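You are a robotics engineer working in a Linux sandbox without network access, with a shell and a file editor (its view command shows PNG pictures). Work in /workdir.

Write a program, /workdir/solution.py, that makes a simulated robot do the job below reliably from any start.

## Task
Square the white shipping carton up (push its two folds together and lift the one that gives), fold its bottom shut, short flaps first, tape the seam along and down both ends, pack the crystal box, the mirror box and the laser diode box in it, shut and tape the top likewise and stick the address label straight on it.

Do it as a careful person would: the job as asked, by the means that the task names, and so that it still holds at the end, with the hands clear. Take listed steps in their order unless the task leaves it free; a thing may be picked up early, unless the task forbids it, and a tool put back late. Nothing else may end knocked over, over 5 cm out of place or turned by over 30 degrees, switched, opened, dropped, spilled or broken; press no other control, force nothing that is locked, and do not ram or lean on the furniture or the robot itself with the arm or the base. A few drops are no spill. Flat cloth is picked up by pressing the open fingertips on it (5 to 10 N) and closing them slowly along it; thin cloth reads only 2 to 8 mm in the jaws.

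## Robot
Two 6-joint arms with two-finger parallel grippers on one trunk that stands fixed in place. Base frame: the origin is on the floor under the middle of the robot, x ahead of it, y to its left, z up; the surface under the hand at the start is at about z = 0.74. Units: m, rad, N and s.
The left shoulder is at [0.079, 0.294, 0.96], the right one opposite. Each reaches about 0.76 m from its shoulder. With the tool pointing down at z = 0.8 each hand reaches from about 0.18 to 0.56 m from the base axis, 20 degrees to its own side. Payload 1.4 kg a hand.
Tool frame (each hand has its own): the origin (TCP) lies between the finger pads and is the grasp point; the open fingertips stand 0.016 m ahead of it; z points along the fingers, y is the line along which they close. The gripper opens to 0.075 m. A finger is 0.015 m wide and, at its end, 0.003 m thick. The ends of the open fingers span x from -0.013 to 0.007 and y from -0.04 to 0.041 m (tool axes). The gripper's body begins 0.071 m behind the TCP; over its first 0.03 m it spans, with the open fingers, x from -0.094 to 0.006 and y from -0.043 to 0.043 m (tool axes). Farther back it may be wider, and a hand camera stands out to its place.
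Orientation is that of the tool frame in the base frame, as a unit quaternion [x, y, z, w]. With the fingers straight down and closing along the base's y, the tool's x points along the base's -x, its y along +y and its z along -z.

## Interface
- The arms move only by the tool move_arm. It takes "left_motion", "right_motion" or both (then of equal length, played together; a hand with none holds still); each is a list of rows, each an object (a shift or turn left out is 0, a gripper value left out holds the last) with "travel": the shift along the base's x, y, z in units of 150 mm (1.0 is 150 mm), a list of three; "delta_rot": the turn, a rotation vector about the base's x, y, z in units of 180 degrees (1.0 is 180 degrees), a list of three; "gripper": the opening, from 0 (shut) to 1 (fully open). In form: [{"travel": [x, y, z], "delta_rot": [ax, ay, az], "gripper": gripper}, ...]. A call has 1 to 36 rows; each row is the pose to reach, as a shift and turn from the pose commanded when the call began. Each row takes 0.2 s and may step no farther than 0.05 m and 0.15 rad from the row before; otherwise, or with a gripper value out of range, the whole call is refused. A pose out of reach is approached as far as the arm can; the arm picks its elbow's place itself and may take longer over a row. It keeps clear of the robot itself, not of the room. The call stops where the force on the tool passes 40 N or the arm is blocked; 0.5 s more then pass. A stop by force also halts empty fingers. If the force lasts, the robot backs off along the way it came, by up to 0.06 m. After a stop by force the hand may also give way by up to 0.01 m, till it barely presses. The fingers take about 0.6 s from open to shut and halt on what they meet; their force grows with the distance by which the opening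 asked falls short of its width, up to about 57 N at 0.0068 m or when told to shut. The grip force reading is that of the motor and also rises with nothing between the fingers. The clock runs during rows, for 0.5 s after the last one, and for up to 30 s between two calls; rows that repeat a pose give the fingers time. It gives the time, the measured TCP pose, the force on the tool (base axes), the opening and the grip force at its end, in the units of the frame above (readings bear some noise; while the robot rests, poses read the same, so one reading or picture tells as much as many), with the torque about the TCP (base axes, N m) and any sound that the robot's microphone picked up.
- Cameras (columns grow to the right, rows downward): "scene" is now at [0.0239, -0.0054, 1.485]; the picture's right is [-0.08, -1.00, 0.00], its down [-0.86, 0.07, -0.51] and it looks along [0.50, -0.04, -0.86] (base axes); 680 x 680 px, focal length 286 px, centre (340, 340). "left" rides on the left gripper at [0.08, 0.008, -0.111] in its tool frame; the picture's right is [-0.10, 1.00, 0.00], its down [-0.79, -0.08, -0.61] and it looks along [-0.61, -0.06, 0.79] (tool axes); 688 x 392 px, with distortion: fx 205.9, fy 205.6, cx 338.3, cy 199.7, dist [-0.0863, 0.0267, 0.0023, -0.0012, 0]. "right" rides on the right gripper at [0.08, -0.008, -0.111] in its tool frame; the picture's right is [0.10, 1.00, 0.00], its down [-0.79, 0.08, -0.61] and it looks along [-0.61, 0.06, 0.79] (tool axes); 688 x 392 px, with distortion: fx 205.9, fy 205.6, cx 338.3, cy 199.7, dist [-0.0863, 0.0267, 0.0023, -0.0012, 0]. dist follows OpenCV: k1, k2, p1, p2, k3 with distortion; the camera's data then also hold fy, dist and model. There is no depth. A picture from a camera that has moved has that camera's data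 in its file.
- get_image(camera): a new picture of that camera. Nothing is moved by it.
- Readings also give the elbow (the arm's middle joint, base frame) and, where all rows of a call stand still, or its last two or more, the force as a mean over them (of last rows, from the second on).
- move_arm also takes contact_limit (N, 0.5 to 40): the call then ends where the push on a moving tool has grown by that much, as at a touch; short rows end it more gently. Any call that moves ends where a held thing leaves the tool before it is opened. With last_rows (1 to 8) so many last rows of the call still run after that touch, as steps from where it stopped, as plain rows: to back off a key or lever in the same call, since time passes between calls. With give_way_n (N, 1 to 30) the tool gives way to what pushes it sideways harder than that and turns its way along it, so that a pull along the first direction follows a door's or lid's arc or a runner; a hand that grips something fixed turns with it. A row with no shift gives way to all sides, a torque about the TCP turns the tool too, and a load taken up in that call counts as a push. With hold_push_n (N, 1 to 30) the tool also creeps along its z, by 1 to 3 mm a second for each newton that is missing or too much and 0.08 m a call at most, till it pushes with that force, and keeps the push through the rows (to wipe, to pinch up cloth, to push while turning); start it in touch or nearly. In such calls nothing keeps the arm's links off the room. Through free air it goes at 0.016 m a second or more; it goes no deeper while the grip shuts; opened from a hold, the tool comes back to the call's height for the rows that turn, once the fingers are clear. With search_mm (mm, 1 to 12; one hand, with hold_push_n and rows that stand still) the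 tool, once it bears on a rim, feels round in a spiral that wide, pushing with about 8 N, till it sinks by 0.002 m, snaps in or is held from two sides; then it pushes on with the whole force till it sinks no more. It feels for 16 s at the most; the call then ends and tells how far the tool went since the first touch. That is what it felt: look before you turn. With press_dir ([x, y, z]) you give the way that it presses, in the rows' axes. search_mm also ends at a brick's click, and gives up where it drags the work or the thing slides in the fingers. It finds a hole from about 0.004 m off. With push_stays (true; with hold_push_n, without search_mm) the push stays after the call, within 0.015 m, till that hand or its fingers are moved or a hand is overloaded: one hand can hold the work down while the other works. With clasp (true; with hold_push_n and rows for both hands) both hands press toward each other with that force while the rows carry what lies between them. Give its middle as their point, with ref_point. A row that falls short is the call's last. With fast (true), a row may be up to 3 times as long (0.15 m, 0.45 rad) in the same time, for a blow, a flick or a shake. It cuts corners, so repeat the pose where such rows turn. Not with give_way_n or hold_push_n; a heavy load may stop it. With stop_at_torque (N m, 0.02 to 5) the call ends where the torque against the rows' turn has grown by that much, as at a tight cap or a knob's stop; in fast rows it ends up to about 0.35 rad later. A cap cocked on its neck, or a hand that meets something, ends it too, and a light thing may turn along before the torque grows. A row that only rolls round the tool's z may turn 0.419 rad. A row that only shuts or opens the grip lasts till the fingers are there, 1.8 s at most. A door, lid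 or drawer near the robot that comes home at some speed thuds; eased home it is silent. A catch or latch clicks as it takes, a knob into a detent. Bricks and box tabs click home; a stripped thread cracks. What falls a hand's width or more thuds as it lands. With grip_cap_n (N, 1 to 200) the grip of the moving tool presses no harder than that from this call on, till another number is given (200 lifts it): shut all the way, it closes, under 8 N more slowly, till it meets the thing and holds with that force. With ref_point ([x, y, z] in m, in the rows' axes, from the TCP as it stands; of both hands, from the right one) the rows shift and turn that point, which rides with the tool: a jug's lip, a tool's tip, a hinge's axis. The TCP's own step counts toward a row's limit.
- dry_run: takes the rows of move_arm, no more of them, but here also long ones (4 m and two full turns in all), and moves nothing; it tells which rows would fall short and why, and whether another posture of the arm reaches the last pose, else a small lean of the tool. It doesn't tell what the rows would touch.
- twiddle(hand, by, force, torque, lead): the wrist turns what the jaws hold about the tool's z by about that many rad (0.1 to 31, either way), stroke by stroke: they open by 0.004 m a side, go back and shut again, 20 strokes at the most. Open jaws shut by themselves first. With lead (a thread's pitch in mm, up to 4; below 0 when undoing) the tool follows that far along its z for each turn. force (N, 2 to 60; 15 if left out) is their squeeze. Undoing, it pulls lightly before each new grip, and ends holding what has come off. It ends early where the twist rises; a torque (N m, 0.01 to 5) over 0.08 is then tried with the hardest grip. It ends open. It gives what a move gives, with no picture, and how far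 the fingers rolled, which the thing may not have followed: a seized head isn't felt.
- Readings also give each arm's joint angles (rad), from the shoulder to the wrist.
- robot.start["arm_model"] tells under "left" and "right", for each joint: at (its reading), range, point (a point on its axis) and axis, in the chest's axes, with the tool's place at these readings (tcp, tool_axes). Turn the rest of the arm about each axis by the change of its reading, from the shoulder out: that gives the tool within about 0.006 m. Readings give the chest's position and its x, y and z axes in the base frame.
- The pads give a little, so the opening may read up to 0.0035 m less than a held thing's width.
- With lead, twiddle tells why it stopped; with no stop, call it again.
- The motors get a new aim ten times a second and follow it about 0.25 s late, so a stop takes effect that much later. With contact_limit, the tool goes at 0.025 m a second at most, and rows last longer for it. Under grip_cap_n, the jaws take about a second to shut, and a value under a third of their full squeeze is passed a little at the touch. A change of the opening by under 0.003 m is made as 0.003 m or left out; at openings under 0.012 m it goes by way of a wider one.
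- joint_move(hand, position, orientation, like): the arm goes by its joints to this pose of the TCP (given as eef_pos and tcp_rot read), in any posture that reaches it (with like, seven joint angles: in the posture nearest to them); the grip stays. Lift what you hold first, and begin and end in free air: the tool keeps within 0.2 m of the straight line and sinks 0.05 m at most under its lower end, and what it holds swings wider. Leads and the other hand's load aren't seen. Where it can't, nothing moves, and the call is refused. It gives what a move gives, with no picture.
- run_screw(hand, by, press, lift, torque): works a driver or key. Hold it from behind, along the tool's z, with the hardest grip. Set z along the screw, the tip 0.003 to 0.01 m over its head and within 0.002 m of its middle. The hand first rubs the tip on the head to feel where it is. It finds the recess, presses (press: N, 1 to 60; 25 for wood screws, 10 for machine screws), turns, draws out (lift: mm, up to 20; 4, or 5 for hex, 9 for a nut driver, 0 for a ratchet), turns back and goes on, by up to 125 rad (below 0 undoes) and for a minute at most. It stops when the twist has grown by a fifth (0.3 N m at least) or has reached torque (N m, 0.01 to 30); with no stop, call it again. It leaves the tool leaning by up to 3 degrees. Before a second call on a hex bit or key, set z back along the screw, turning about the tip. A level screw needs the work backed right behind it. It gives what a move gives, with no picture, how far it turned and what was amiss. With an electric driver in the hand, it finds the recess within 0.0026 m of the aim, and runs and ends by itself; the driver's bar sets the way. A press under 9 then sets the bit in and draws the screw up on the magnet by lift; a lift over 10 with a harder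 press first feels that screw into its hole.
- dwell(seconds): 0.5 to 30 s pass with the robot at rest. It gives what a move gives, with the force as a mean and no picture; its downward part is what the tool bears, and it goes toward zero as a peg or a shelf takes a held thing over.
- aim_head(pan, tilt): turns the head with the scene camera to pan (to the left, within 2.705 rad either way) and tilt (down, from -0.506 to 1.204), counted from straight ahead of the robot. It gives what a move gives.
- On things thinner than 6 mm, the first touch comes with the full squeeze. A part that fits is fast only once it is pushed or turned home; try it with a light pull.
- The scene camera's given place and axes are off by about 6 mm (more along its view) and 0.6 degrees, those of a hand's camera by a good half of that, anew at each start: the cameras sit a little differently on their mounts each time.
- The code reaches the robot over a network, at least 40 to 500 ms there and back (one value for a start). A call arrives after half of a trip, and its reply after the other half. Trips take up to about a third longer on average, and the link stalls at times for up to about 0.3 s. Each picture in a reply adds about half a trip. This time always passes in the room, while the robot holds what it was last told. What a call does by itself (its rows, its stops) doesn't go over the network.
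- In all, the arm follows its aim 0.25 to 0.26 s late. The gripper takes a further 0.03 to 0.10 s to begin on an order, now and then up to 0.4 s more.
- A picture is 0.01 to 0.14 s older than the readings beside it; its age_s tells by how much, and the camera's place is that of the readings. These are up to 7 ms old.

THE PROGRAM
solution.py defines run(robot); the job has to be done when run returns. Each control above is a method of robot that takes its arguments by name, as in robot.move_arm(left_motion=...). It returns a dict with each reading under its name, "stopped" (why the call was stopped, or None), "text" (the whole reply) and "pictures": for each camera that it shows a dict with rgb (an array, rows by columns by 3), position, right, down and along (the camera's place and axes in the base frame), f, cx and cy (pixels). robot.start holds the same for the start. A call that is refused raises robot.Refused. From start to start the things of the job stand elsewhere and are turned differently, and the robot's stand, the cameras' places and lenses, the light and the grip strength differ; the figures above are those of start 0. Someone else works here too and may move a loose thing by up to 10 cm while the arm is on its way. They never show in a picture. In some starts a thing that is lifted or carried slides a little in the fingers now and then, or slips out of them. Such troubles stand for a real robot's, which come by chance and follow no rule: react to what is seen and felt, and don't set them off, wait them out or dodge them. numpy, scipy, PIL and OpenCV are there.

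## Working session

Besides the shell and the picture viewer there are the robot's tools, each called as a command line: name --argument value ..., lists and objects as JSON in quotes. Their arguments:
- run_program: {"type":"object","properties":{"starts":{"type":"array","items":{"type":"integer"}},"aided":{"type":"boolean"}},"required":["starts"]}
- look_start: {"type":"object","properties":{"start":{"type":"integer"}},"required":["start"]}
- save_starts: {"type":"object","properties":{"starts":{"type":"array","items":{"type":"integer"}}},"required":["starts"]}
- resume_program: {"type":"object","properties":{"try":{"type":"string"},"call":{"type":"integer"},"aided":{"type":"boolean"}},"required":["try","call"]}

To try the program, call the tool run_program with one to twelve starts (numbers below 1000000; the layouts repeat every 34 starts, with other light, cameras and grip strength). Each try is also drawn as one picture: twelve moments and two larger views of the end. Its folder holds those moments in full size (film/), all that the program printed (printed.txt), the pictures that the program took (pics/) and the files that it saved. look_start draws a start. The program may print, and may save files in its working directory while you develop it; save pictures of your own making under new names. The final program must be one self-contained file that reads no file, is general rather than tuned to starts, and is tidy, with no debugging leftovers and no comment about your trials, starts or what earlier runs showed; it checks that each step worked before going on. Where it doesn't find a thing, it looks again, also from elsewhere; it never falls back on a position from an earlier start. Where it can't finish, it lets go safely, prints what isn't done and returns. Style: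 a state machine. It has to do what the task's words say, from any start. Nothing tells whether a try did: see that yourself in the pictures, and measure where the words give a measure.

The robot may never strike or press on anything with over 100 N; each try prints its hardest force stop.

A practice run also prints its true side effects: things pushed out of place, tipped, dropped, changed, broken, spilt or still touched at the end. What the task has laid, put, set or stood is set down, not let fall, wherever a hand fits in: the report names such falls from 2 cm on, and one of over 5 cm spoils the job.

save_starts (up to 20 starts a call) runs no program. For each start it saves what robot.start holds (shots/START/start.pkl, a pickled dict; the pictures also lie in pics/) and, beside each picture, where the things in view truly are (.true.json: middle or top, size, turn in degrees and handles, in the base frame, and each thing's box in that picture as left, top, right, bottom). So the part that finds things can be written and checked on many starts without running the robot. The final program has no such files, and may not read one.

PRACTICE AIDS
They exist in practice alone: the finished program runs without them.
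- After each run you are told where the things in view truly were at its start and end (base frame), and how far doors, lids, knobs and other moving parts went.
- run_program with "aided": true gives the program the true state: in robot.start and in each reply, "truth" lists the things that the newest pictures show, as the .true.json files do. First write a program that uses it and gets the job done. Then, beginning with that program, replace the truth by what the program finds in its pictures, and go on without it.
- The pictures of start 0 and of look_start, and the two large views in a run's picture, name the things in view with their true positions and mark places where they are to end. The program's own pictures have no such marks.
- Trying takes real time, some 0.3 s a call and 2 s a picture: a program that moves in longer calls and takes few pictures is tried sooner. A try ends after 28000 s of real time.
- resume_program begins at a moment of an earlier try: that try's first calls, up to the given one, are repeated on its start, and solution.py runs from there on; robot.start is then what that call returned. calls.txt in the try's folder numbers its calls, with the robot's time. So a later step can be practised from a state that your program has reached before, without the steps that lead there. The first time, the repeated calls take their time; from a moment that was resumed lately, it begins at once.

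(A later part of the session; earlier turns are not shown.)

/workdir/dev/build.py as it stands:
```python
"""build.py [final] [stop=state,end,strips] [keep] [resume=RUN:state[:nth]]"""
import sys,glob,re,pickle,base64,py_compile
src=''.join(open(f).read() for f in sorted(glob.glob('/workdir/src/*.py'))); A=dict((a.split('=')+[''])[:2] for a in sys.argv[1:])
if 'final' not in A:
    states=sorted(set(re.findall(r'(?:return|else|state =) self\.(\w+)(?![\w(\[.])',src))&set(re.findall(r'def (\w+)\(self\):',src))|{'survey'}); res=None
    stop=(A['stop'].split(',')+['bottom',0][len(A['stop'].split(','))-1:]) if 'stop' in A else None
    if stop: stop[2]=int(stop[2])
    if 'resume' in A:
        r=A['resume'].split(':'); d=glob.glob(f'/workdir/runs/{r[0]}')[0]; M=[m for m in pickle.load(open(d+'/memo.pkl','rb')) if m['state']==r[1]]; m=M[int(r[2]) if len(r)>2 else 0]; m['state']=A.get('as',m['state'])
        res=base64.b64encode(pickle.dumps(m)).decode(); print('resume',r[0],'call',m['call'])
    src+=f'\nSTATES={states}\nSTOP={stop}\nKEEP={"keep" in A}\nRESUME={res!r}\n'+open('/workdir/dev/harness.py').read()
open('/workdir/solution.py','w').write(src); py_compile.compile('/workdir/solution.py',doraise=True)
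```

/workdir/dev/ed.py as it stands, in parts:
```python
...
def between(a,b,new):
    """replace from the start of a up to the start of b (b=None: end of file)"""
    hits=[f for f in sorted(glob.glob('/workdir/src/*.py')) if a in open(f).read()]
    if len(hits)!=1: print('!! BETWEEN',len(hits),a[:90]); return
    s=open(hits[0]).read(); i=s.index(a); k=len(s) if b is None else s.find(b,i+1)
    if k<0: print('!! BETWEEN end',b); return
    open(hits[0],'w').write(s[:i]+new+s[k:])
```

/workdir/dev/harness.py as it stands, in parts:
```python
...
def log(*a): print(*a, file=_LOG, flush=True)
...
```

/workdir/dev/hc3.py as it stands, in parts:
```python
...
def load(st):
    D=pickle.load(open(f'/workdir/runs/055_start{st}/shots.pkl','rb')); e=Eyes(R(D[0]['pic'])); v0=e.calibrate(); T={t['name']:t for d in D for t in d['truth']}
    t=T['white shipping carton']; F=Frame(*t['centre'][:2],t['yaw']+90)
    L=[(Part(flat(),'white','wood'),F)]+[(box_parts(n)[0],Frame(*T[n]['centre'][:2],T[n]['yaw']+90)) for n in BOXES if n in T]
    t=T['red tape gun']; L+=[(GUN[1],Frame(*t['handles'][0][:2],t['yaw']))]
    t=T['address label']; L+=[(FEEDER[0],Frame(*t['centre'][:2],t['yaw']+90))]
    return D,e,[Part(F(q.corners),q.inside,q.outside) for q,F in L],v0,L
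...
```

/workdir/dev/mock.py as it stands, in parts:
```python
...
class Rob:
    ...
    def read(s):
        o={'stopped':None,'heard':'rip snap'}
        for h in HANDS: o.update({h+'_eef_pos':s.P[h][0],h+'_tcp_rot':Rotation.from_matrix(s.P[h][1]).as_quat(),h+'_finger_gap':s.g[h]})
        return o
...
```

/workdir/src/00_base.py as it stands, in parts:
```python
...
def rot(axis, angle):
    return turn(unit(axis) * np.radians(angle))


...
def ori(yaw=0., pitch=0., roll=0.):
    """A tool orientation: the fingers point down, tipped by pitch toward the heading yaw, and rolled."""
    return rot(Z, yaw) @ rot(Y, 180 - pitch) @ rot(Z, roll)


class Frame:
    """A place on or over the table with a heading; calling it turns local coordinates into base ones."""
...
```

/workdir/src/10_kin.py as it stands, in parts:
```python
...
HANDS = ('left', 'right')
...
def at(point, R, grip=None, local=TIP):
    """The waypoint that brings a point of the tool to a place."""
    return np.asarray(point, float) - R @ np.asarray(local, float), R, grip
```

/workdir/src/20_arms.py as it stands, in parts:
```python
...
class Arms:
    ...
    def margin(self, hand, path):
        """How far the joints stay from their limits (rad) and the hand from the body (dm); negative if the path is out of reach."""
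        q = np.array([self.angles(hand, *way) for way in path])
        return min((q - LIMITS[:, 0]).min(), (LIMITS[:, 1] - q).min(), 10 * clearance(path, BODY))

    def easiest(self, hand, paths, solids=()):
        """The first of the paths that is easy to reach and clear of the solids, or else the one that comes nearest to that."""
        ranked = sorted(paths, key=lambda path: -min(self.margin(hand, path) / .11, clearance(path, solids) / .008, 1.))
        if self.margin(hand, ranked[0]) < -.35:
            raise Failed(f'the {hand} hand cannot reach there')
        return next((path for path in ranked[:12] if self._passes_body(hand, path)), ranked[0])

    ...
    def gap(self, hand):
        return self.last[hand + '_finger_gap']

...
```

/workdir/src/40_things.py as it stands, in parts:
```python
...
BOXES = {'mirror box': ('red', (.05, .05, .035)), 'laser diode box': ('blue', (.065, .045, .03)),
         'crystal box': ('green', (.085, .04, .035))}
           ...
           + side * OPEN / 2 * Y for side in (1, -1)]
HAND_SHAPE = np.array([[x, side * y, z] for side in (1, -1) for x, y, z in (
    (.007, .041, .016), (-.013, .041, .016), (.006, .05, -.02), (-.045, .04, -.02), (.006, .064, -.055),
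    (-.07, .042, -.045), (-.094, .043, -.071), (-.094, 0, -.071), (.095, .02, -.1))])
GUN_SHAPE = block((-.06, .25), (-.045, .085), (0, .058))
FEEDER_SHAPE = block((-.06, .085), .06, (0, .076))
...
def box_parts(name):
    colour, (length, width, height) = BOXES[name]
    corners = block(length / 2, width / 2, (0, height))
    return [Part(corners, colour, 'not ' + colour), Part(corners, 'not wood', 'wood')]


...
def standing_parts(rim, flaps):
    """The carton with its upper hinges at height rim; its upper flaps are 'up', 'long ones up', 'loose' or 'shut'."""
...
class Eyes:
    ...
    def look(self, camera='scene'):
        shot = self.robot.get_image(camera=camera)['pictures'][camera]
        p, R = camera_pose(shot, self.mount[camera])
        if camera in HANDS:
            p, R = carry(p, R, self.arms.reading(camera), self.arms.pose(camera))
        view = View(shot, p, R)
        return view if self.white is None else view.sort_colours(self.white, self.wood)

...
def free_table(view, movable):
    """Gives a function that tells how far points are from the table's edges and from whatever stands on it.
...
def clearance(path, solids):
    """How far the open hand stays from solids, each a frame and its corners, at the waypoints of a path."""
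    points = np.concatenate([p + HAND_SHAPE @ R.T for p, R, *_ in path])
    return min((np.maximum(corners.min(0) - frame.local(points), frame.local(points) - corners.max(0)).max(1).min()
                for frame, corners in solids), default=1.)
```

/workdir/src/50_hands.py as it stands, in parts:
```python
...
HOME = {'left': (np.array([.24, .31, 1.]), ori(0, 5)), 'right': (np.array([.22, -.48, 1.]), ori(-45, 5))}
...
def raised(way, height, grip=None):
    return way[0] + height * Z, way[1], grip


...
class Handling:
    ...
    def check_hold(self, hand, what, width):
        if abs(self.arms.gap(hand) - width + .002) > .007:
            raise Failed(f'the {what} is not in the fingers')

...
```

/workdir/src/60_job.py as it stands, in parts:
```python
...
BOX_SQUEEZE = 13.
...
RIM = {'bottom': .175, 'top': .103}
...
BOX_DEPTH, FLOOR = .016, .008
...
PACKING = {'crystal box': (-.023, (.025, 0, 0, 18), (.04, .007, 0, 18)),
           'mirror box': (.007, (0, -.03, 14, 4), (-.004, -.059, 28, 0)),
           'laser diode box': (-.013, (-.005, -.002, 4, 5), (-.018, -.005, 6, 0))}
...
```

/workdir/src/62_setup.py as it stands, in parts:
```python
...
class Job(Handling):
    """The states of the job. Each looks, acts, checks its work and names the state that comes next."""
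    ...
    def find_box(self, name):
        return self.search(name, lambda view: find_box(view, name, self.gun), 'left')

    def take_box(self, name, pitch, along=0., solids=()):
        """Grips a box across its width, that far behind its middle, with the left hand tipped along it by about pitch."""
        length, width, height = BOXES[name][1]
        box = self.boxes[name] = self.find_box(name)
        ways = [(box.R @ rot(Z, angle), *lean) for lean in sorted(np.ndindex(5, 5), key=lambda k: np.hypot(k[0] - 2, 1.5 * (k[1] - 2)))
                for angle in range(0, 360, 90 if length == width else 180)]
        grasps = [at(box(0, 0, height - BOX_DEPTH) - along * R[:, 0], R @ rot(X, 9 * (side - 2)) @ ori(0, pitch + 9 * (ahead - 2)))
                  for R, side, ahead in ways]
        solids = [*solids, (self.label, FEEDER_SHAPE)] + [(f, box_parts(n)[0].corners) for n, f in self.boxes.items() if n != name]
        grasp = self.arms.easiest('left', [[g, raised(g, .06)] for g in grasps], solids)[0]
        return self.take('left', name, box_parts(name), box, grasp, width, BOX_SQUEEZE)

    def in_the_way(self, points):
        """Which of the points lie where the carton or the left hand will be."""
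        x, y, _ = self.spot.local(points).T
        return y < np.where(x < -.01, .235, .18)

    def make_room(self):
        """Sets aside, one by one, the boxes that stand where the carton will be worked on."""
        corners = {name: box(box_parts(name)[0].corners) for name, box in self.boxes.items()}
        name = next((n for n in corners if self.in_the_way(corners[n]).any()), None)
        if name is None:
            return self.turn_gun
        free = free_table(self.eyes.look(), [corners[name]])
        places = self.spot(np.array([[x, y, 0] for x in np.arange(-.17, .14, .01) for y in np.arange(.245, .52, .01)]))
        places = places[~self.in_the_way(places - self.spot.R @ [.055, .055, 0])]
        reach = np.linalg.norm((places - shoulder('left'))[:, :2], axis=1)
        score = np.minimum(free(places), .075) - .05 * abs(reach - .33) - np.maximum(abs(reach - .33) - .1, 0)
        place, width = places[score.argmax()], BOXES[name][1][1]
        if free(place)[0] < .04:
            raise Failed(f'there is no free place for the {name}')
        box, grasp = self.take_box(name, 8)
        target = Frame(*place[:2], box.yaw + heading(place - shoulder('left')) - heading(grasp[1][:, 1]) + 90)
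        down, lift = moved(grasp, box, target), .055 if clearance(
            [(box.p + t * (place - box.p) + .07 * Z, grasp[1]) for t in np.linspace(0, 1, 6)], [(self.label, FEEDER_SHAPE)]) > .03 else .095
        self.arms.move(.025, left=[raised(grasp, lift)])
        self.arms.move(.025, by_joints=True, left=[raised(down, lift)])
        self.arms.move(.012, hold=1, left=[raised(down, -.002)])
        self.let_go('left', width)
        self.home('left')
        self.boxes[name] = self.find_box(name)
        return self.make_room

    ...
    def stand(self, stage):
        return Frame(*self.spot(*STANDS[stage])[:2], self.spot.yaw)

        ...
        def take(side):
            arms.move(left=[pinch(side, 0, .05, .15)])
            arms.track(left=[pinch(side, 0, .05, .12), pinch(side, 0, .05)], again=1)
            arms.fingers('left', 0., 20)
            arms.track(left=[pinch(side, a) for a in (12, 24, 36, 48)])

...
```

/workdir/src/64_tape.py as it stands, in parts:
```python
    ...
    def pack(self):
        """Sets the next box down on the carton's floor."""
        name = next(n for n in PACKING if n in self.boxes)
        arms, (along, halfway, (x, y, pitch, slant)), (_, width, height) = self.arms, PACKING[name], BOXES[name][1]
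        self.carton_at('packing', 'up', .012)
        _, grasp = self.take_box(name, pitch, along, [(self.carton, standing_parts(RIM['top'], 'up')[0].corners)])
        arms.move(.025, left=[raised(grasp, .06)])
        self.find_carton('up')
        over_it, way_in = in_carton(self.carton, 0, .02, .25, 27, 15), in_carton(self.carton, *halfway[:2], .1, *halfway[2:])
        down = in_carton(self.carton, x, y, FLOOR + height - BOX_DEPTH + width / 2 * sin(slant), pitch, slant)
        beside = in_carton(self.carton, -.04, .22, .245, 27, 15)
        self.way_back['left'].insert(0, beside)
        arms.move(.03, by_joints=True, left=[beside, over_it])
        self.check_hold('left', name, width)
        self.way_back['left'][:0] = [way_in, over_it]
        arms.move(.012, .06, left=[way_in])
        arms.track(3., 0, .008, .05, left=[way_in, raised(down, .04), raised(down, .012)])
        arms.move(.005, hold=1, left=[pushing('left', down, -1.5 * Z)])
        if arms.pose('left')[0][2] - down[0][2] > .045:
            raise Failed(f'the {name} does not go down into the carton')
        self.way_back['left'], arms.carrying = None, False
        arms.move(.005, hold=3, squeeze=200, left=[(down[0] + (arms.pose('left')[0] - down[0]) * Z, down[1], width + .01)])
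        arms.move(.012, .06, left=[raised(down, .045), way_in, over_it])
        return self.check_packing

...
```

View /tmp/a.png

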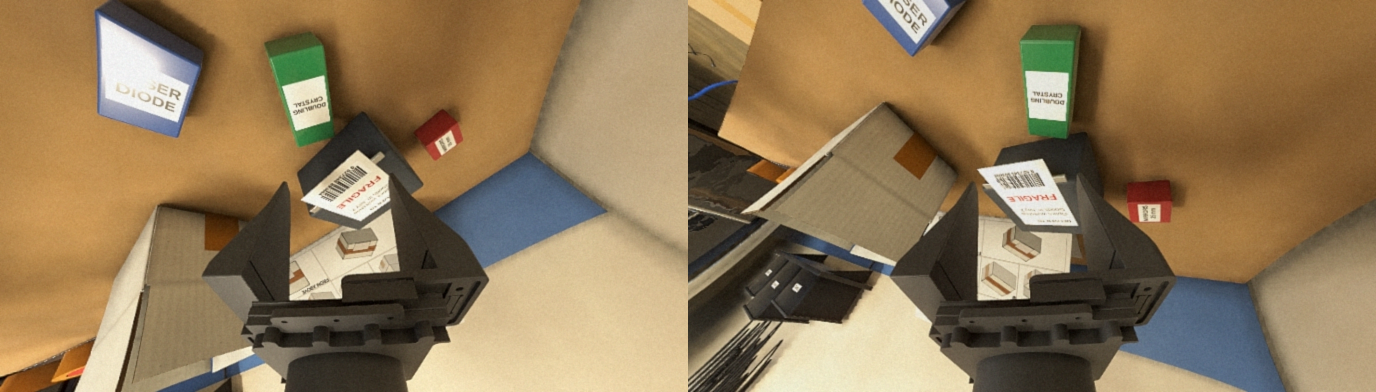

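```bash
cd /workdir; python3 - <<'E'
import sys; sys.path.insert(0,'dev'); from ed import *
between("HAND_SHAPE = np.array(","GUN_SHAPE =","""HAND_LINE = np.array([(.095, 0, -.1), (.095, .02, -.1), (.006, .043, -.1), (.006, .064, -.055), (.006, .05, -.02), (.007, .041, .016),
                      (-.013, .041, .016), (-.045, .04, -.02), (-.07, .042, -.045), (-.094, .043, -.071), (-.094, 0, -.071)])
HAND_SHAPE = np.concatenate([np.linspace(HAND_LINE[:-1], HAND_LINE[1:], 5).reshape(-1, 3) * [1, side, 1] for side in (1, -1)])
""")
sub("        if abs(self.arms.gap(hand) - width + .002) > .007:","        if not .55 * width < self.arms.gap(hand) < width + .006:")
between("    def take_box(self, name, pitch","    def in_the_way",'''    def box_grasp(self, name, pitch, alongs, solids=()):
        """A grasp across a box's width, at one of these distances behind its middle, with the left hand tipped along it by about pitch.

        Gives the grasp and how far it keeps the hand from the things around.
        """
        length, width, height = BOXES[name][1]
        box = self.boxes[name] = self.find_box(name)
        ways = [(box.R @ rot(Z, angle), along, *lean) for lean in sorted(np.ndindex(5, 5), key=lambda k: np.hypot(k[0] - 2, 1.5 * (k[1] - 2)))
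                for along in alongs for angle in range(0, 360, 90 if length == width else 180)]
        grasps = [at(box(0, 0, height - BOX_DEPTH) - along * R[:, 0], R @ rot(X, 7 * (side - 2)) @ ori(0, pitch + 9 * (ahead - 2)))
                  for R, along, side, ahead in ways]
        solids = [*solids, (self.label, FEEDER_SHAPE)] + [(f, box_parts(n)[0].corners) for n, f in self.boxes.items() if n != name]
        path = self.arms.easiest('left', [[g, raised(g, .06)] for g in grasps], solids)
        return path[0], clearance(path, solids)

    def take_box(self, name, grasp):
        return self.take('left', name, box_parts(name), self.boxes[name], grasp, BOXES[name][1][1], BOX_SQUEEZE)

''')
between('''        corners = {name: box(box_parts(name)[0].corners) for name, box in self.boxes.items()}''',"        places = self.spot(np.array(",'''        name = next((n for n, box in self.boxes.items() if self.in_the_way(box(box_parts(n)[0].corners)).any()), None)
        if name is None:
            return self.turn_gun
        self.set_aside(name)
        return self.make_room

    def set_aside(self, name, solids=()):
        """Moves a box to a free place within easy reach."""
        spare = BOXES[name][1][0] / 2 - .015
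        grasp, _ = self.box_grasp(name, 8, (0, spare, -spare), solids)
        free = free_table(self.eyes.look(), [self.boxes[name](box_parts(name)[0].corners)])
''')
sub("box, grasp = self.take_box(name, 8)","box, grasp = self.take_box(name, grasp)")
sub("""        self.boxes[name] = self.find_box(name)
        return self.make_room
""","""        self.boxes[name] = self.find_box(name)
""")
sub("""        _, grasp = self.take_box(name, pitch, along, [(self.carton, standing_parts(RIM['top'], 'up')[0].corners)])
""","""        solids = [(self.carton, standing_parts(RIM['top'], 'up')[0].corners)]
        grasp, room = self.box_grasp(name, pitch, [along], solids)
        log('    room', room)
        if room < 0:
            self.set_aside(name, solids)
            grasp, _ = self.box_grasp(name, pitch, [along], solids)
        _, grasp = self.take_box(name, grasp)
""")
E
sed -n '/def make_room/,/def find_gun/p' src/62_setup.py; cat > /tmp/b.py <<'E'
import glob,pickle,sys
exec(''.join(open(f).read() for f in sorted(glob.glob('/workdir/src/[0-9]*.py'))))
class Rob:
    start={h+k:v for h in HANDS for k,v in (('_eef_pos',HOME[h][0]),('_tcp_rot',Rotation.from_matrix(HOME[h][1]).as_quat()))}
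    def dry_run(s,**k): return {}
for d in sorted(glob.glob('/workdir/runs/09[3-9]*')+glob.glob('/workdir/runs/1[01]*')):
    try: M=[m for m in pickle.load(open(d+'/memo.pkl','rb')) if m['state']=='pack'][0]
    except Exception: continue
    if len(M['job']['boxes'])<3: continue
    j=Job(Rob()); j.label=Frame(*M['job']['label'][1:]); j.boxes={n:Frame(*b[1:]) for n,b in M['job']['boxes'].items()}; j.find_box=lambda n:j.boxes[n]; o=''
    for n in PACKING:
        g,room=j.box_grasp(n,PACKING[n][2][2],[PACKING[n][0]],[(j.stand('packing'), standing_parts(RIM['top'], 'up')[0].corners)])
        o+=f' | {room*1e3:4.0f} m{np.degrees(j.arms.margin("left",[g,raised(g,.06)])):3.0f} side{np.degrees(np.arcsin(g[1][2,1])):3.0f}'
        if room<.003:
            sp=BOXES[n][1][0]/2-.015; o+=f' ->{j.box_grasp(n,8,(0,sp,-sp))[1]*1e3:.0f}'
        del j.boxes[n]
    print(d[14:].ljust(13),o)
E
python3 /tmp/b.py
```

```text
    def make_room(self):
        """Sets aside, one by one, the boxes that stand where the carton will be worked on."""
        name = next((n for n, box in self.boxes.items() if self.in_the_way(box(box_parts(n)[0].corners)).any()), None)
        if name is None:
            return self.turn_gun
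        self.set_aside(name)
        return self.make_room

    def set_aside(self, name, solids=()):
        """Moves a box to a free place within easy reach."""
        spare = BOXES[name][1][0] / 2 - .015
        grasp, _ = self.box_grasp(name, 8, (0, spare, -spare), solids)
        free = free_table(self.eyes.look(), [self.boxes[name](box_parts(name)[0].corners)])
        places = self.spot(np.array([[x, y, 0] for x in np.arange(-.17, .14, .01) for y in np.arange(.245, .52, .01)]))
        places = places[~self.in_the_way(places - self.spot.R @ [.055, .055, 0])]
        reach = np.linalg.norm((places - shoulder('left'))[:, :2], axis=1)
        score = np.minimum(free(places), .075) - .05 * abs(reach - .33) - np.maximum(abs(reach - .33) - .1, 0)
        place, width = places[score.argmax()], BOXES[name][1][1]
        if free(place)[0] < .04:
            raise Failed(f'there is no free place for the {name}')
        box, grasp = self.take_box(name, grasp)
        target = Frame(*place[:2], box.yaw + heading(place - shoulder('left')) - heading(grasp[1][:, 1]) + 90)
        down, lift = moved(grasp, box, target), .055 if clearance(
            [(box.p + t * (place - box.p) + .07 * Z, grasp[1]) for t in np.linspace(0, 1, 6)], [(self.label, FEEDER_SHAPE)]) > .03 else .095
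        self.arms.move(.025, left=[raised(grasp, lift)])
        self.arms.move(.025, by_joints=True, left=[raised(down, lift)])
        self.arms.move(.012, hold=1, left=[raised(down, -.002)])
        self.let_go('left', width)
        self.home('left')
        self.boxes[name] = self.find_box(name)

    def find_gun(self):
093_start0     |    5 m 63 side 14 |   42 m 34 side  0 |   12 m 48 side  0
093_start11    |   43 m 41 side  0 |   13 m 62 side  0 |   83 m 33 side  0
094_start18    |   32 m 27 side  0 |   29 m 34 side  0 |   24 m 47 side  0
094_start4     |    9 m 49 side  0 |   59 m 24 side  0 |   42 m 36 side  0
094_start7     |   13 m 35 side  0 |   36 m 46 side  0 |   51 m 30 side  0
096_start31    |   45 m 40 side  0 |   25 m 31 side  0 |   11 m  5 side 14
096_start7     |   13 m 35 side  0 |   33 m 48 side  0 |   51 m 30 side  0
102_start35    |   25 m 46 side  0 |   15 m 53 side  0 |  103 m 41 side  0
102_start37    |   11 m 31 side  0 |   23 m 37 side  0 |   81 m 37 side  0
102_start39    |   14 m 38 side  0 |    9 m 54 side  0 |   27 m 47 side  0
102_start40    |   30 m 37 side  0 |   10 m 42 side -7 |   14 m 28 side -7
105_start48    |   36 m 26 side  0 |   36 m 34 side  0 |   97 m 12 side  0
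105_start60    |   29 m 25 side  0 |   49 m 34 side  0 |   74 m 48 side  0
105_start83    |   19 m 38 side  0 |   24 m 16 side  0 |   44 m  9 side-14
105_start92    |   24 m 42 side  0 |   13 m 40 side  0 |   77 m  8 side  7
111_start126   |   24 m 42 side  0 |   13 m 39 side  0 |   74 m  8 side  7
111_start43    |  -17 m 37 side 14 ->11 |   29 m 17 side  0 |   52 m 14 side  0
111_start44    |   29 m 26 side  0 |   24 m 55 side  0 |   40 m 48 side  0
111_start47    |   15 m 34 side  0 |   12 m 61 side -7 |   76 m 44 side  0
111_start82    |   30 m 27 side  0 |   28 m 34 side  0 |   10 m 55 side -7
```

```bash
cd /workdir && ls src dev && wc -l src/*.py && python3 dev/build.py && grep -n "MOST_ROWS" solution.py | head
```

```text
dev:
aid.py
b.sh
build.py
cal1.py
cal2.py
cam.py
cm.py
core.py
dv.py
e1.py
e10.py
e11.py
e12.py
e13.py
e14.py
e15.py
e16.py
e17.py
e18.py
e19.py
e2.py
e20.py
e21.py
e3.py
e4.py
e5.py
e6.py
e7.py
e8.py
e9.py
ed.py
fb.py
fc.py
fc2.py
feed.sh
ff.sh
flip.py
gun.py
harness.py
hc.py
hc10.py
hc2.py
hc3.py
hc4.py
hc5.py
hc6.py
hc7.py
hc8.py
hc9.py
held.py
held2.py
k.py
k1.py
lg.sh
lib.py
mk.sh
mkr.sh
mock.py
mock_extra.py
pf.py
pk.py
post.py
pv.py
r1.py
roll.sh
s1.py
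s2.py
scan.sh
sf.sh
shear.py
sheet.py
sum.sh
t.py
tables.pkl
tables.py
tile.py
tp.py
vt.py
wall.py
x1.py
zl.py

src:
00_base.py
10_kin.py
20_arms.py
30_view.py
40_things.py
50_hands.py
60_job.py
62_setup.py
64_tape.py
69_machine.py
   77 src/00_base.py
   63 src/10_kin.py
  191 src/20_arms.py
  213 src/30_view.py
  237 src/40_things.py
  101 src/50_hands.py
   81 src/60_job.py
  405 src/62_setup.py
  273 src/64_tape.py
   32 src/69_machine.py
 1673 total
91:MOST_ROWS = 36
274:            for _ in range(MOST_ROWS):
1716:            if k == 'move_arm' and MOST_ROWS < 36 and 'red tape gun' in _T:
```

```bash
cd /workdir && cat src/00_base.py src/10_kin.py src/20_arms.py
```

```text
"""Sets up a shipping carton, packs three boxes in it, tapes it shut and labels it, with two arms.

Lengths are in metres and angles in degrees, except joint angles (rad). The carton's own frame has
x across the seam (away from the robot), y along the seam (to the left) and z up.
"""
import cv2
import numpy as np
from scipy.optimize import least_squares
from scipy.spatial.transform import Rotation

X, Y, Z = np.eye(3)
TABLE = .74


def unit(v):
    return np.asarray(v, float) / np.linalg.norm(v)


def cap(v, most):
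    return v * min(1., most / max(np.linalg.norm(v), 1e-9))


def wrap(angle, period=360.):
    return (angle + period / 2) % period - period / 2


def sin(angle):
    return np.sin(np.radians(angle))


def cos(angle):
    return np.cos(np.radians(angle))


def turn(rotvec):
    return Rotation.from_rotvec(rotvec).as_matrix()


def rotvec(R):
    return Rotation.from_matrix(R).as_rotvec()


def rot(axis, angle):
    return turn(unit(axis) * np.radians(angle))


def heading(v):
    return np.degrees(np.arctan2(v[1], v[0]))


def ori(yaw=0., pitch=0., roll=0.):
    """A tool orientation: the fingers point down, tipped by pitch toward the heading yaw, and rolled."""
    return rot(Z, yaw) @ rot(Y, 180 - pitch) @ rot(Z, roll)


class Frame:
    """A place on or over the table with a heading; calling it turns local coordinates into base ones."""

    def __init__(self, x, y, yaw, z=TABLE):
        self.p, self.yaw, self.R = np.array([x, y, z], float), float(yaw), rot(Z, yaw)

    def __call__(self, x, y=None, z=0.):
        return self.p + np.asarray(x if y is None else [x, y, z], float) @ self.R.T

    def local(self, points):
        return (np.asarray(points) - self.p) @ self.R

    def raised(self, height):
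        return Frame(*self.p[:2], self.yaw, self.p[2] + height)

    def off(self, other):
        return np.linalg.norm((self.p - other.p)[:2])

    @property
    def pose(self):
        return np.array([self.p[0], self.p[1], self.yaw])


# ---------------------------------------------------------------- the arms' geometry

HANDS = ('left', 'right')
SIDE = {'left': 1., 'right': -1.}
OTHER = {'left': 'right', 'right': 'left'}
LIMITS = np.array([[-2.5, 2.5], [-1.536, 2.059], [.464, 3.054], [-1.536, 1.536], [-1.536, 1.536], [-2.059, 2.059]])
STIFFNESS = np.array([80., 80., 80., 6.3, 6.3, 6.3])
UPPER_ARM, FOREARM, WRIST, ELBOW_SET = .264, .25224, .074, .24018
STRETCH = .513
WRIST_TO_TCP = np.array([.044, 0, .1662])
OPEN = .075
TIP = np.array([0, 0, .016])
MOST_ROWS = 36


def shoulder(hand):
    return np.array([.06, .3 * SIDE[hand], .96])


def joints(hand, p, R):
    """The six joint angles for a tool pose. Where it is too far, the elbow reads less than straight."""
    w = p - R @ WRIST_TO_TCP - shoulder(hand)
    swing = np.arctan2(w[1], w[0])
    c, s = np.cos(swing), np.sin(swing)
    A = np.array([[c, s, 0], [-s, c, 0], [0, 0, 1]]) @ R
    dip = np.arctan2(-A[2, 2], A[0, 2])
    u, v = np.hypot(w[0], w[1]) - .02 - WRIST * np.cos(dip), w[2] + WRIST * np.sin(dip)
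    far = np.hypot(u, v)
    d = np.clip(far, .03, STRETCH)
    lift = np.pi / 2 - np.arctan2(v, u) - np.arccos((UPPER_ARM ** 2 + d * d - FOREARM ** 2) / (2 * UPPER_ARM * d))
    bend = np.pi - np.arccos((UPPER_ARM ** 2 + FOREARM ** 2 - d * d) / (2 * UPPER_ARM * FOREARM)) + ELBOW_SET
    under = np.array([-np.sin(dip), 0, -np.cos(dip)])
    return np.array([swing, lift, bend - 10 * max(far - STRETCH, 0), dip - lift - bend + np.pi / 2,
                     np.arcsin(np.clip(A[1, 2], -1, 1)), np.arctan2(-under @ A[:, 1], under @ A[:, 0])])


def tool_pose(hand, q):
    """The tool pose at these joint angles."""
    swing, lift, bend, pitch, yaw, roll = q
    dip, fore = pitch + lift + bend - np.pi / 2, lift + bend - ELBOW_SET
    u = .02 + UPPER_ARM * np.sin(lift) + FOREARM * np.sin(fore) + WRIST * np.cos(dip)
    v = UPPER_ARM * np.cos(lift) + FOREARM * np.cos(fore) - WRIST * np.sin(dip)
    A = turn(swing * Z)
    R = A @ turn((np.pi / 2 + dip) * Y) @ turn(-yaw * X) @ turn(roll * Z)
    return shoulder(hand) + A @ [u, 0, v] + R @ WRIST_TO_TCP, R


def sag(hand, p, R, point, force):
    """How far the soft joints give at a pose under a force on a point of the tool."""
    q = joints(hand, p, R)
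    p, R = tool_pose(hand, q)
    torque = np.zeros(6)
    for i, nudge in enumerate(1e-4 * np.eye(6)):
        p1, R1 = tool_pose(hand, q + nudge)
        torque[i] = (p1 + R1 @ R.T @ (point - p) - point) @ force / 1e-4
    return torque / STIFFNESS


def at(point, R, grip=None, local=TIP):
    """The waypoint that brings a point of the tool to a place."""
    return np.asarray(point, float) - R @ np.asarray(local, float), R, grip


def pushing(hand, way, force, local=TIP):
    """The waypoint with the added lead by which a point of the tool exerts a force there."""
    p, R, grip, lead = *way, *(None, None, None, 0.)[len(way):]
    return p, R, grip, lead + sag(hand, p, R, p + R @ local, force)


class Failed(Exception):
    """A step did not work out."""


class Arms:
    """Moves the arms through waypoints (position, orientation, opening, lead); None keeps a value.

    Waypoints are true poses: error holds how far each arm's joints and foot are from their readings.
    The joints are soft, so each arm is aimed beyond its waypoint by a lead, which takes up loads.
    """

    def __init__(self, robot):
        self.robot, self.last = robot, robot.start
        self.error = {h: np.zeros(9) for h in HANDS}
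        self.aim = {h: self.reading(h) for h in HANDS}
        self.goal = dict(self.aim)
        self.lead = {h: np.zeros(6) for h in HANDS}
        self.grip = {h: None for h in HANDS}
        self.heard, self.carrying = '', False

    def reading(self, hand):
        return np.array(self.last[hand + '_eef_pos']), Rotation.from_quat(self.last[hand + '_tcp_rot']).as_matrix()

    def pose(self, hand):
        p, R = tool_pose(hand, joints(hand, *self.reading(hand)) + self.error[hand][:6])
        return p + self.error[hand][6:], R

    def angles(self, hand, p, R, *_):
        """What the joints read at a true pose."""
        return joints(hand, p - self.error[hand][6:], R) - self.error[hand][:6]

    def nearest(self, hand, p, R):
        """The joint angles for a pose. Where it is out of reach, the orientation gives way before the fingertips' place."""
        q, low, high = self.angles(hand, p, R), LIMITS[:, 0] + .03, LIMITS[:, 1] - .03

        def misses(q):
            place, axes = tool_pose(hand, q + self.error[hand][:6])
            return np.append(place + self.error[hand][6:] + axes @ TIP - p - R @ TIP, .04 * rotvec(axes @ R.T))

        inside = np.clip(q, low, high)
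        return q if (q == inside).all() else least_squares(misses, inside, bounds=(low - .001, high + .001), max_nfev=12).x

    def margin(self, hand, path):
        """How far the joints stay from their limits (rad) and the hand from the body (dm); negative if the path is out of reach."""
        q = np.array([self.angles(hand, *way) for way in path])
        return min((q - LIMITS[:, 0]).min(), (LIMITS[:, 1] - q).min(), 10 * clearance(path, BODY))

    def easiest(self, hand, paths, solids=()):
        """The first of the paths that is easy to reach and clear of the solids, or else the one that comes nearest to that."""
        ranked = sorted(paths, key=lambda path: -min(self.margin(hand, path) / .11, clearance(path, solids) / .008, 1.))
        if self.margin(hand, ranked[0]) < -.35:
            raise Failed(f'the {hand} hand cannot reach there')
        return next((path for path in ranked[:12] if self._passes_body(hand, path)), ranked[0])

    def _passes_body(self, hand, path):
        """Where a path comes near the robot's body, asks the robot whether there is room to spare."""
        if clearance(path, BODY) > .04:
            return True
        poses = [tool_pose(hand, self.nearest(hand, p - .005 * X - .003 * Z, R)) for p, R, *_ in sorted(path, key=lambda way: -way[0][2])]
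        return not any('fall short' in key for key in self.robot.dry_run(**{hand + '_motion': [self._row(hand, *pose, OPEN) for pose in poses]}))

    def point(self, hand, local):
        p, R = self.pose(hand)
        return p + R @ local

    def miss(self, *hands):
        """How far the hands are, at most, from their last waypoints."""
        return max(np.linalg.norm(self.pose(h)[0] - self.goal[h][0]) for h in hands)

    def gap(self, hand):
        return self.last[hand + '_finger_gap']

    def push(self, hand, local=(0, 0, 0)):
        """The force that a point of the tool exerts, judged by how far the joints stay behind their aim."""
        p, R = self.pose(hand)
        behind = joints(hand, *self.aim[hand]) - joints(hand, *self.reading(hand))
        per_newton = np.column_stack([sag(hand, p, R, p + R @ local, axis) for axis in (X, Y, Z)])
        weight = np.sqrt(STIFFNESS)
        return np.linalg.lstsq(per_newton * weight[:, None], behind * weight, rcond=None)[0]

    def rest(self, seconds):
        self.last = self.robot.dwell(seconds=seconds)

    def move(self, speed=.035, spin=.12, hold=0, by_joints=False, squeeze=None, **paths):
        """Plays the paths of one or both hands together, waypoint by waypoint. The speeds are per row of 0.2 s."""
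        rows = {h: [] for h in paths}
        for i in range(max(map(len, paths.values()))):
            legs = {h: self._leg(h, path[min(i, len(path) - 1)], by_joints) for h, path in paths.items()}
            count = max(self._count(leg, speed, spin) for leg, _ in legs.values())
            for h, (leg, grip) in legs.items():
                rows[h] += [(*leg(k / count), grip) for k in range(1, count + 1)]
        for h in rows:
            rows[h] += [rows[h][-1]] * hold
        self._send(rows, {} if squeeze is None else {'grip_cap_n': squeeze})

    def _leg(self, hand, way, by_joints):
        """The aim as a function of the progress toward a waypoint, and the opening to ask for on the way."""
        (p0, R0), lead0 = self.goal[hand], self.lead[hand]
        p, R, grip, lead = *way, *(None, None, None, np.zeros(6))[len(way):]
        p, R = p0 if p is None else np.asarray(p, float), R0 if R is None else R
        q0, q1, twist = self.nearest(hand, p0, R0), self.nearest(hand, p, R), rotvec(R @ R0.T)

        def leg(t):
            q = q0 + t * (q1 - q0) if by_joints else self.nearest(hand, p0 + t * (p - p0), turn(t * twist) @ R0)
            return tool_pose(hand, np.clip(q + lead0 + t * (lead - lead0), LIMITS[:, 0] + .015, LIMITS[:, 1] - .015))

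        self.goal[hand], self.lead[hand] = (p, R), lead
        self.grip[hand] = self.grip[hand] if grip is None else grip
        return leg, self.grip[hand]

    @staticmethod
    def _count(leg, speed, spin):
        poses = [leg(t) for t in np.linspace(0, 1, 7)]
        return int(1 + sum(max(np.linalg.norm(b[0] - a[0]) / speed, np.linalg.norm(rotvec(b[1] @ a[1].T)) / spin)
                           for a, b in zip(poses, poses[1:])))

    def _row(self, hand, p, R, grip):
        row = {'travel': ((p - self.aim[hand][0]) / .15).tolist(), 'delta_rot': (rotvec(R @ self.aim[hand][1].T) / np.pi).tolist()}
        return row if grip is None else {**row, 'gripper': grip / OPEN}

    def _send(self, rows, options):
        """Sends the rows in as many calls as it takes, with steps put in where one would be too long."""
        rows, interrupted = list(zip(*([(h, *row) for row in hand_rows] for h, hand_rows in rows.items()))), 0
        self.heard = ''
        while rows:
            now, call, sent = dict(self.aim), {}, 0
            for _ in range(MOST_ROWS):
                if sent == len(rows):
                    break
                steps = [(p - now[h][0], rotvec(R @ now[h][1].T)) for h, p, R, _ in rows[sent]]
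                parts = int(1 + max(max(np.linalg.norm(s) / .049, np.linalg.norm(t) / .147) for s, t in steps))
                for (h, _, _, grip), (shift, twist) in zip(rows[sent], steps):
                    now[h] = now[h][0] + shift / parts, turn(twist / parts) @ now[h][1]
                    call.setdefault(h + '_motion', []).append(self._row(h, *now[h], grip))
                sent += parts == 1
            self.last = self.robot.move_arm(**call, **options)
            self.heard += str(self.last.get('heard', ''))
            stop = self.last['stopped'] or ' '.join(k for k in self.last if 'out of reach' in k)
            if not stop:
                self.aim, rows = now, rows[sent:]
                continue
            still = tuple((h, *self.aim[h], None) for h in HANDS if h + '_motion' not in call)
            self.aim = {h: self.reading(h) for h in HANDS}
            if 'held thing' not in stop or self.carrying or interrupted == 2:
                self.slacken(*HANDS)
                raise Failed(f'the arm was stopped ({stop})')
            reached = min(range(sent or 1), key=lambda i: sum(np.linalg.norm(p - self.aim[h][0]) for h, p, _, _ in rows[i]))
            rows, interrupted = [row + still for row in rows[reached:]], interrupted + 1

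    def slacken(self, *hands):
        """Takes where the hands are as their waypoints, so that the next move eases off from there."""
        for h in hands:
            self.goal[h] = self.pose(h)
            self.lead[h] = joints(h, *self.aim[h]) - joints(h, *self.reading(h))

    def track(self, most=12., again=0, speed=.015, spin=.08, **paths):
        """Follows the paths against resistance, adding to the lead what each waypoint is missed by.

        No hand is led to push with more than about `most` newtons.
        """
        for i in range(max(map(len, paths.values())) + again):
            lead = {}
            for h in paths:
                lead[h] = self.lead[h]
                if i:
                    lead[h] = lead[h] + .8 * (self.nearest(h, *self.goal[h]) - joints(h, *self.reading(h)))
                    lead[h] = np.clip(lead[h] * min(1., most / max(np.linalg.norm(self.push(h)), 1e-6)), -.3, .3)
            self.move(speed, spin, **{h: [(*path[min(i, len(path) - 1)], None)[:3] + (lead[h],)] for h, path in paths.items()})

    def shift(self, speed=.03, **shifts):
        """Moves hands from where they are by the given shifts, one after the other, and drops their leads."""
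        self.slacken(*shifts)
        self.move(speed, **{h: [(self.goal[h][0] + s,) for s in np.reshape(shift, (-1, 3))] for h, shift in shifts.items()})

    def fingers(self, hand, grip, squeeze=None):
        self.move(hold=2, squeeze=squeeze, **{hand: [(None, None, grip, self.lead[hand])]})

    def resync(self, *hands, within=.008):
        """At rest in free air the hands are aimed just their leads beyond where they are; this clears what a stop has left over."""
        for h in hands:
            p, R = tool_pose(h, joints(h, *self.reading(h)) + self.lead[h])
            if np.linalg.norm(p - self.aim[h][0]) > within or np.linalg.norm(rotvec(R @ self.aim[h][1].T)) > 4.5 * within:
                self.aim[h] = p, R
                self.slacken(h)
```

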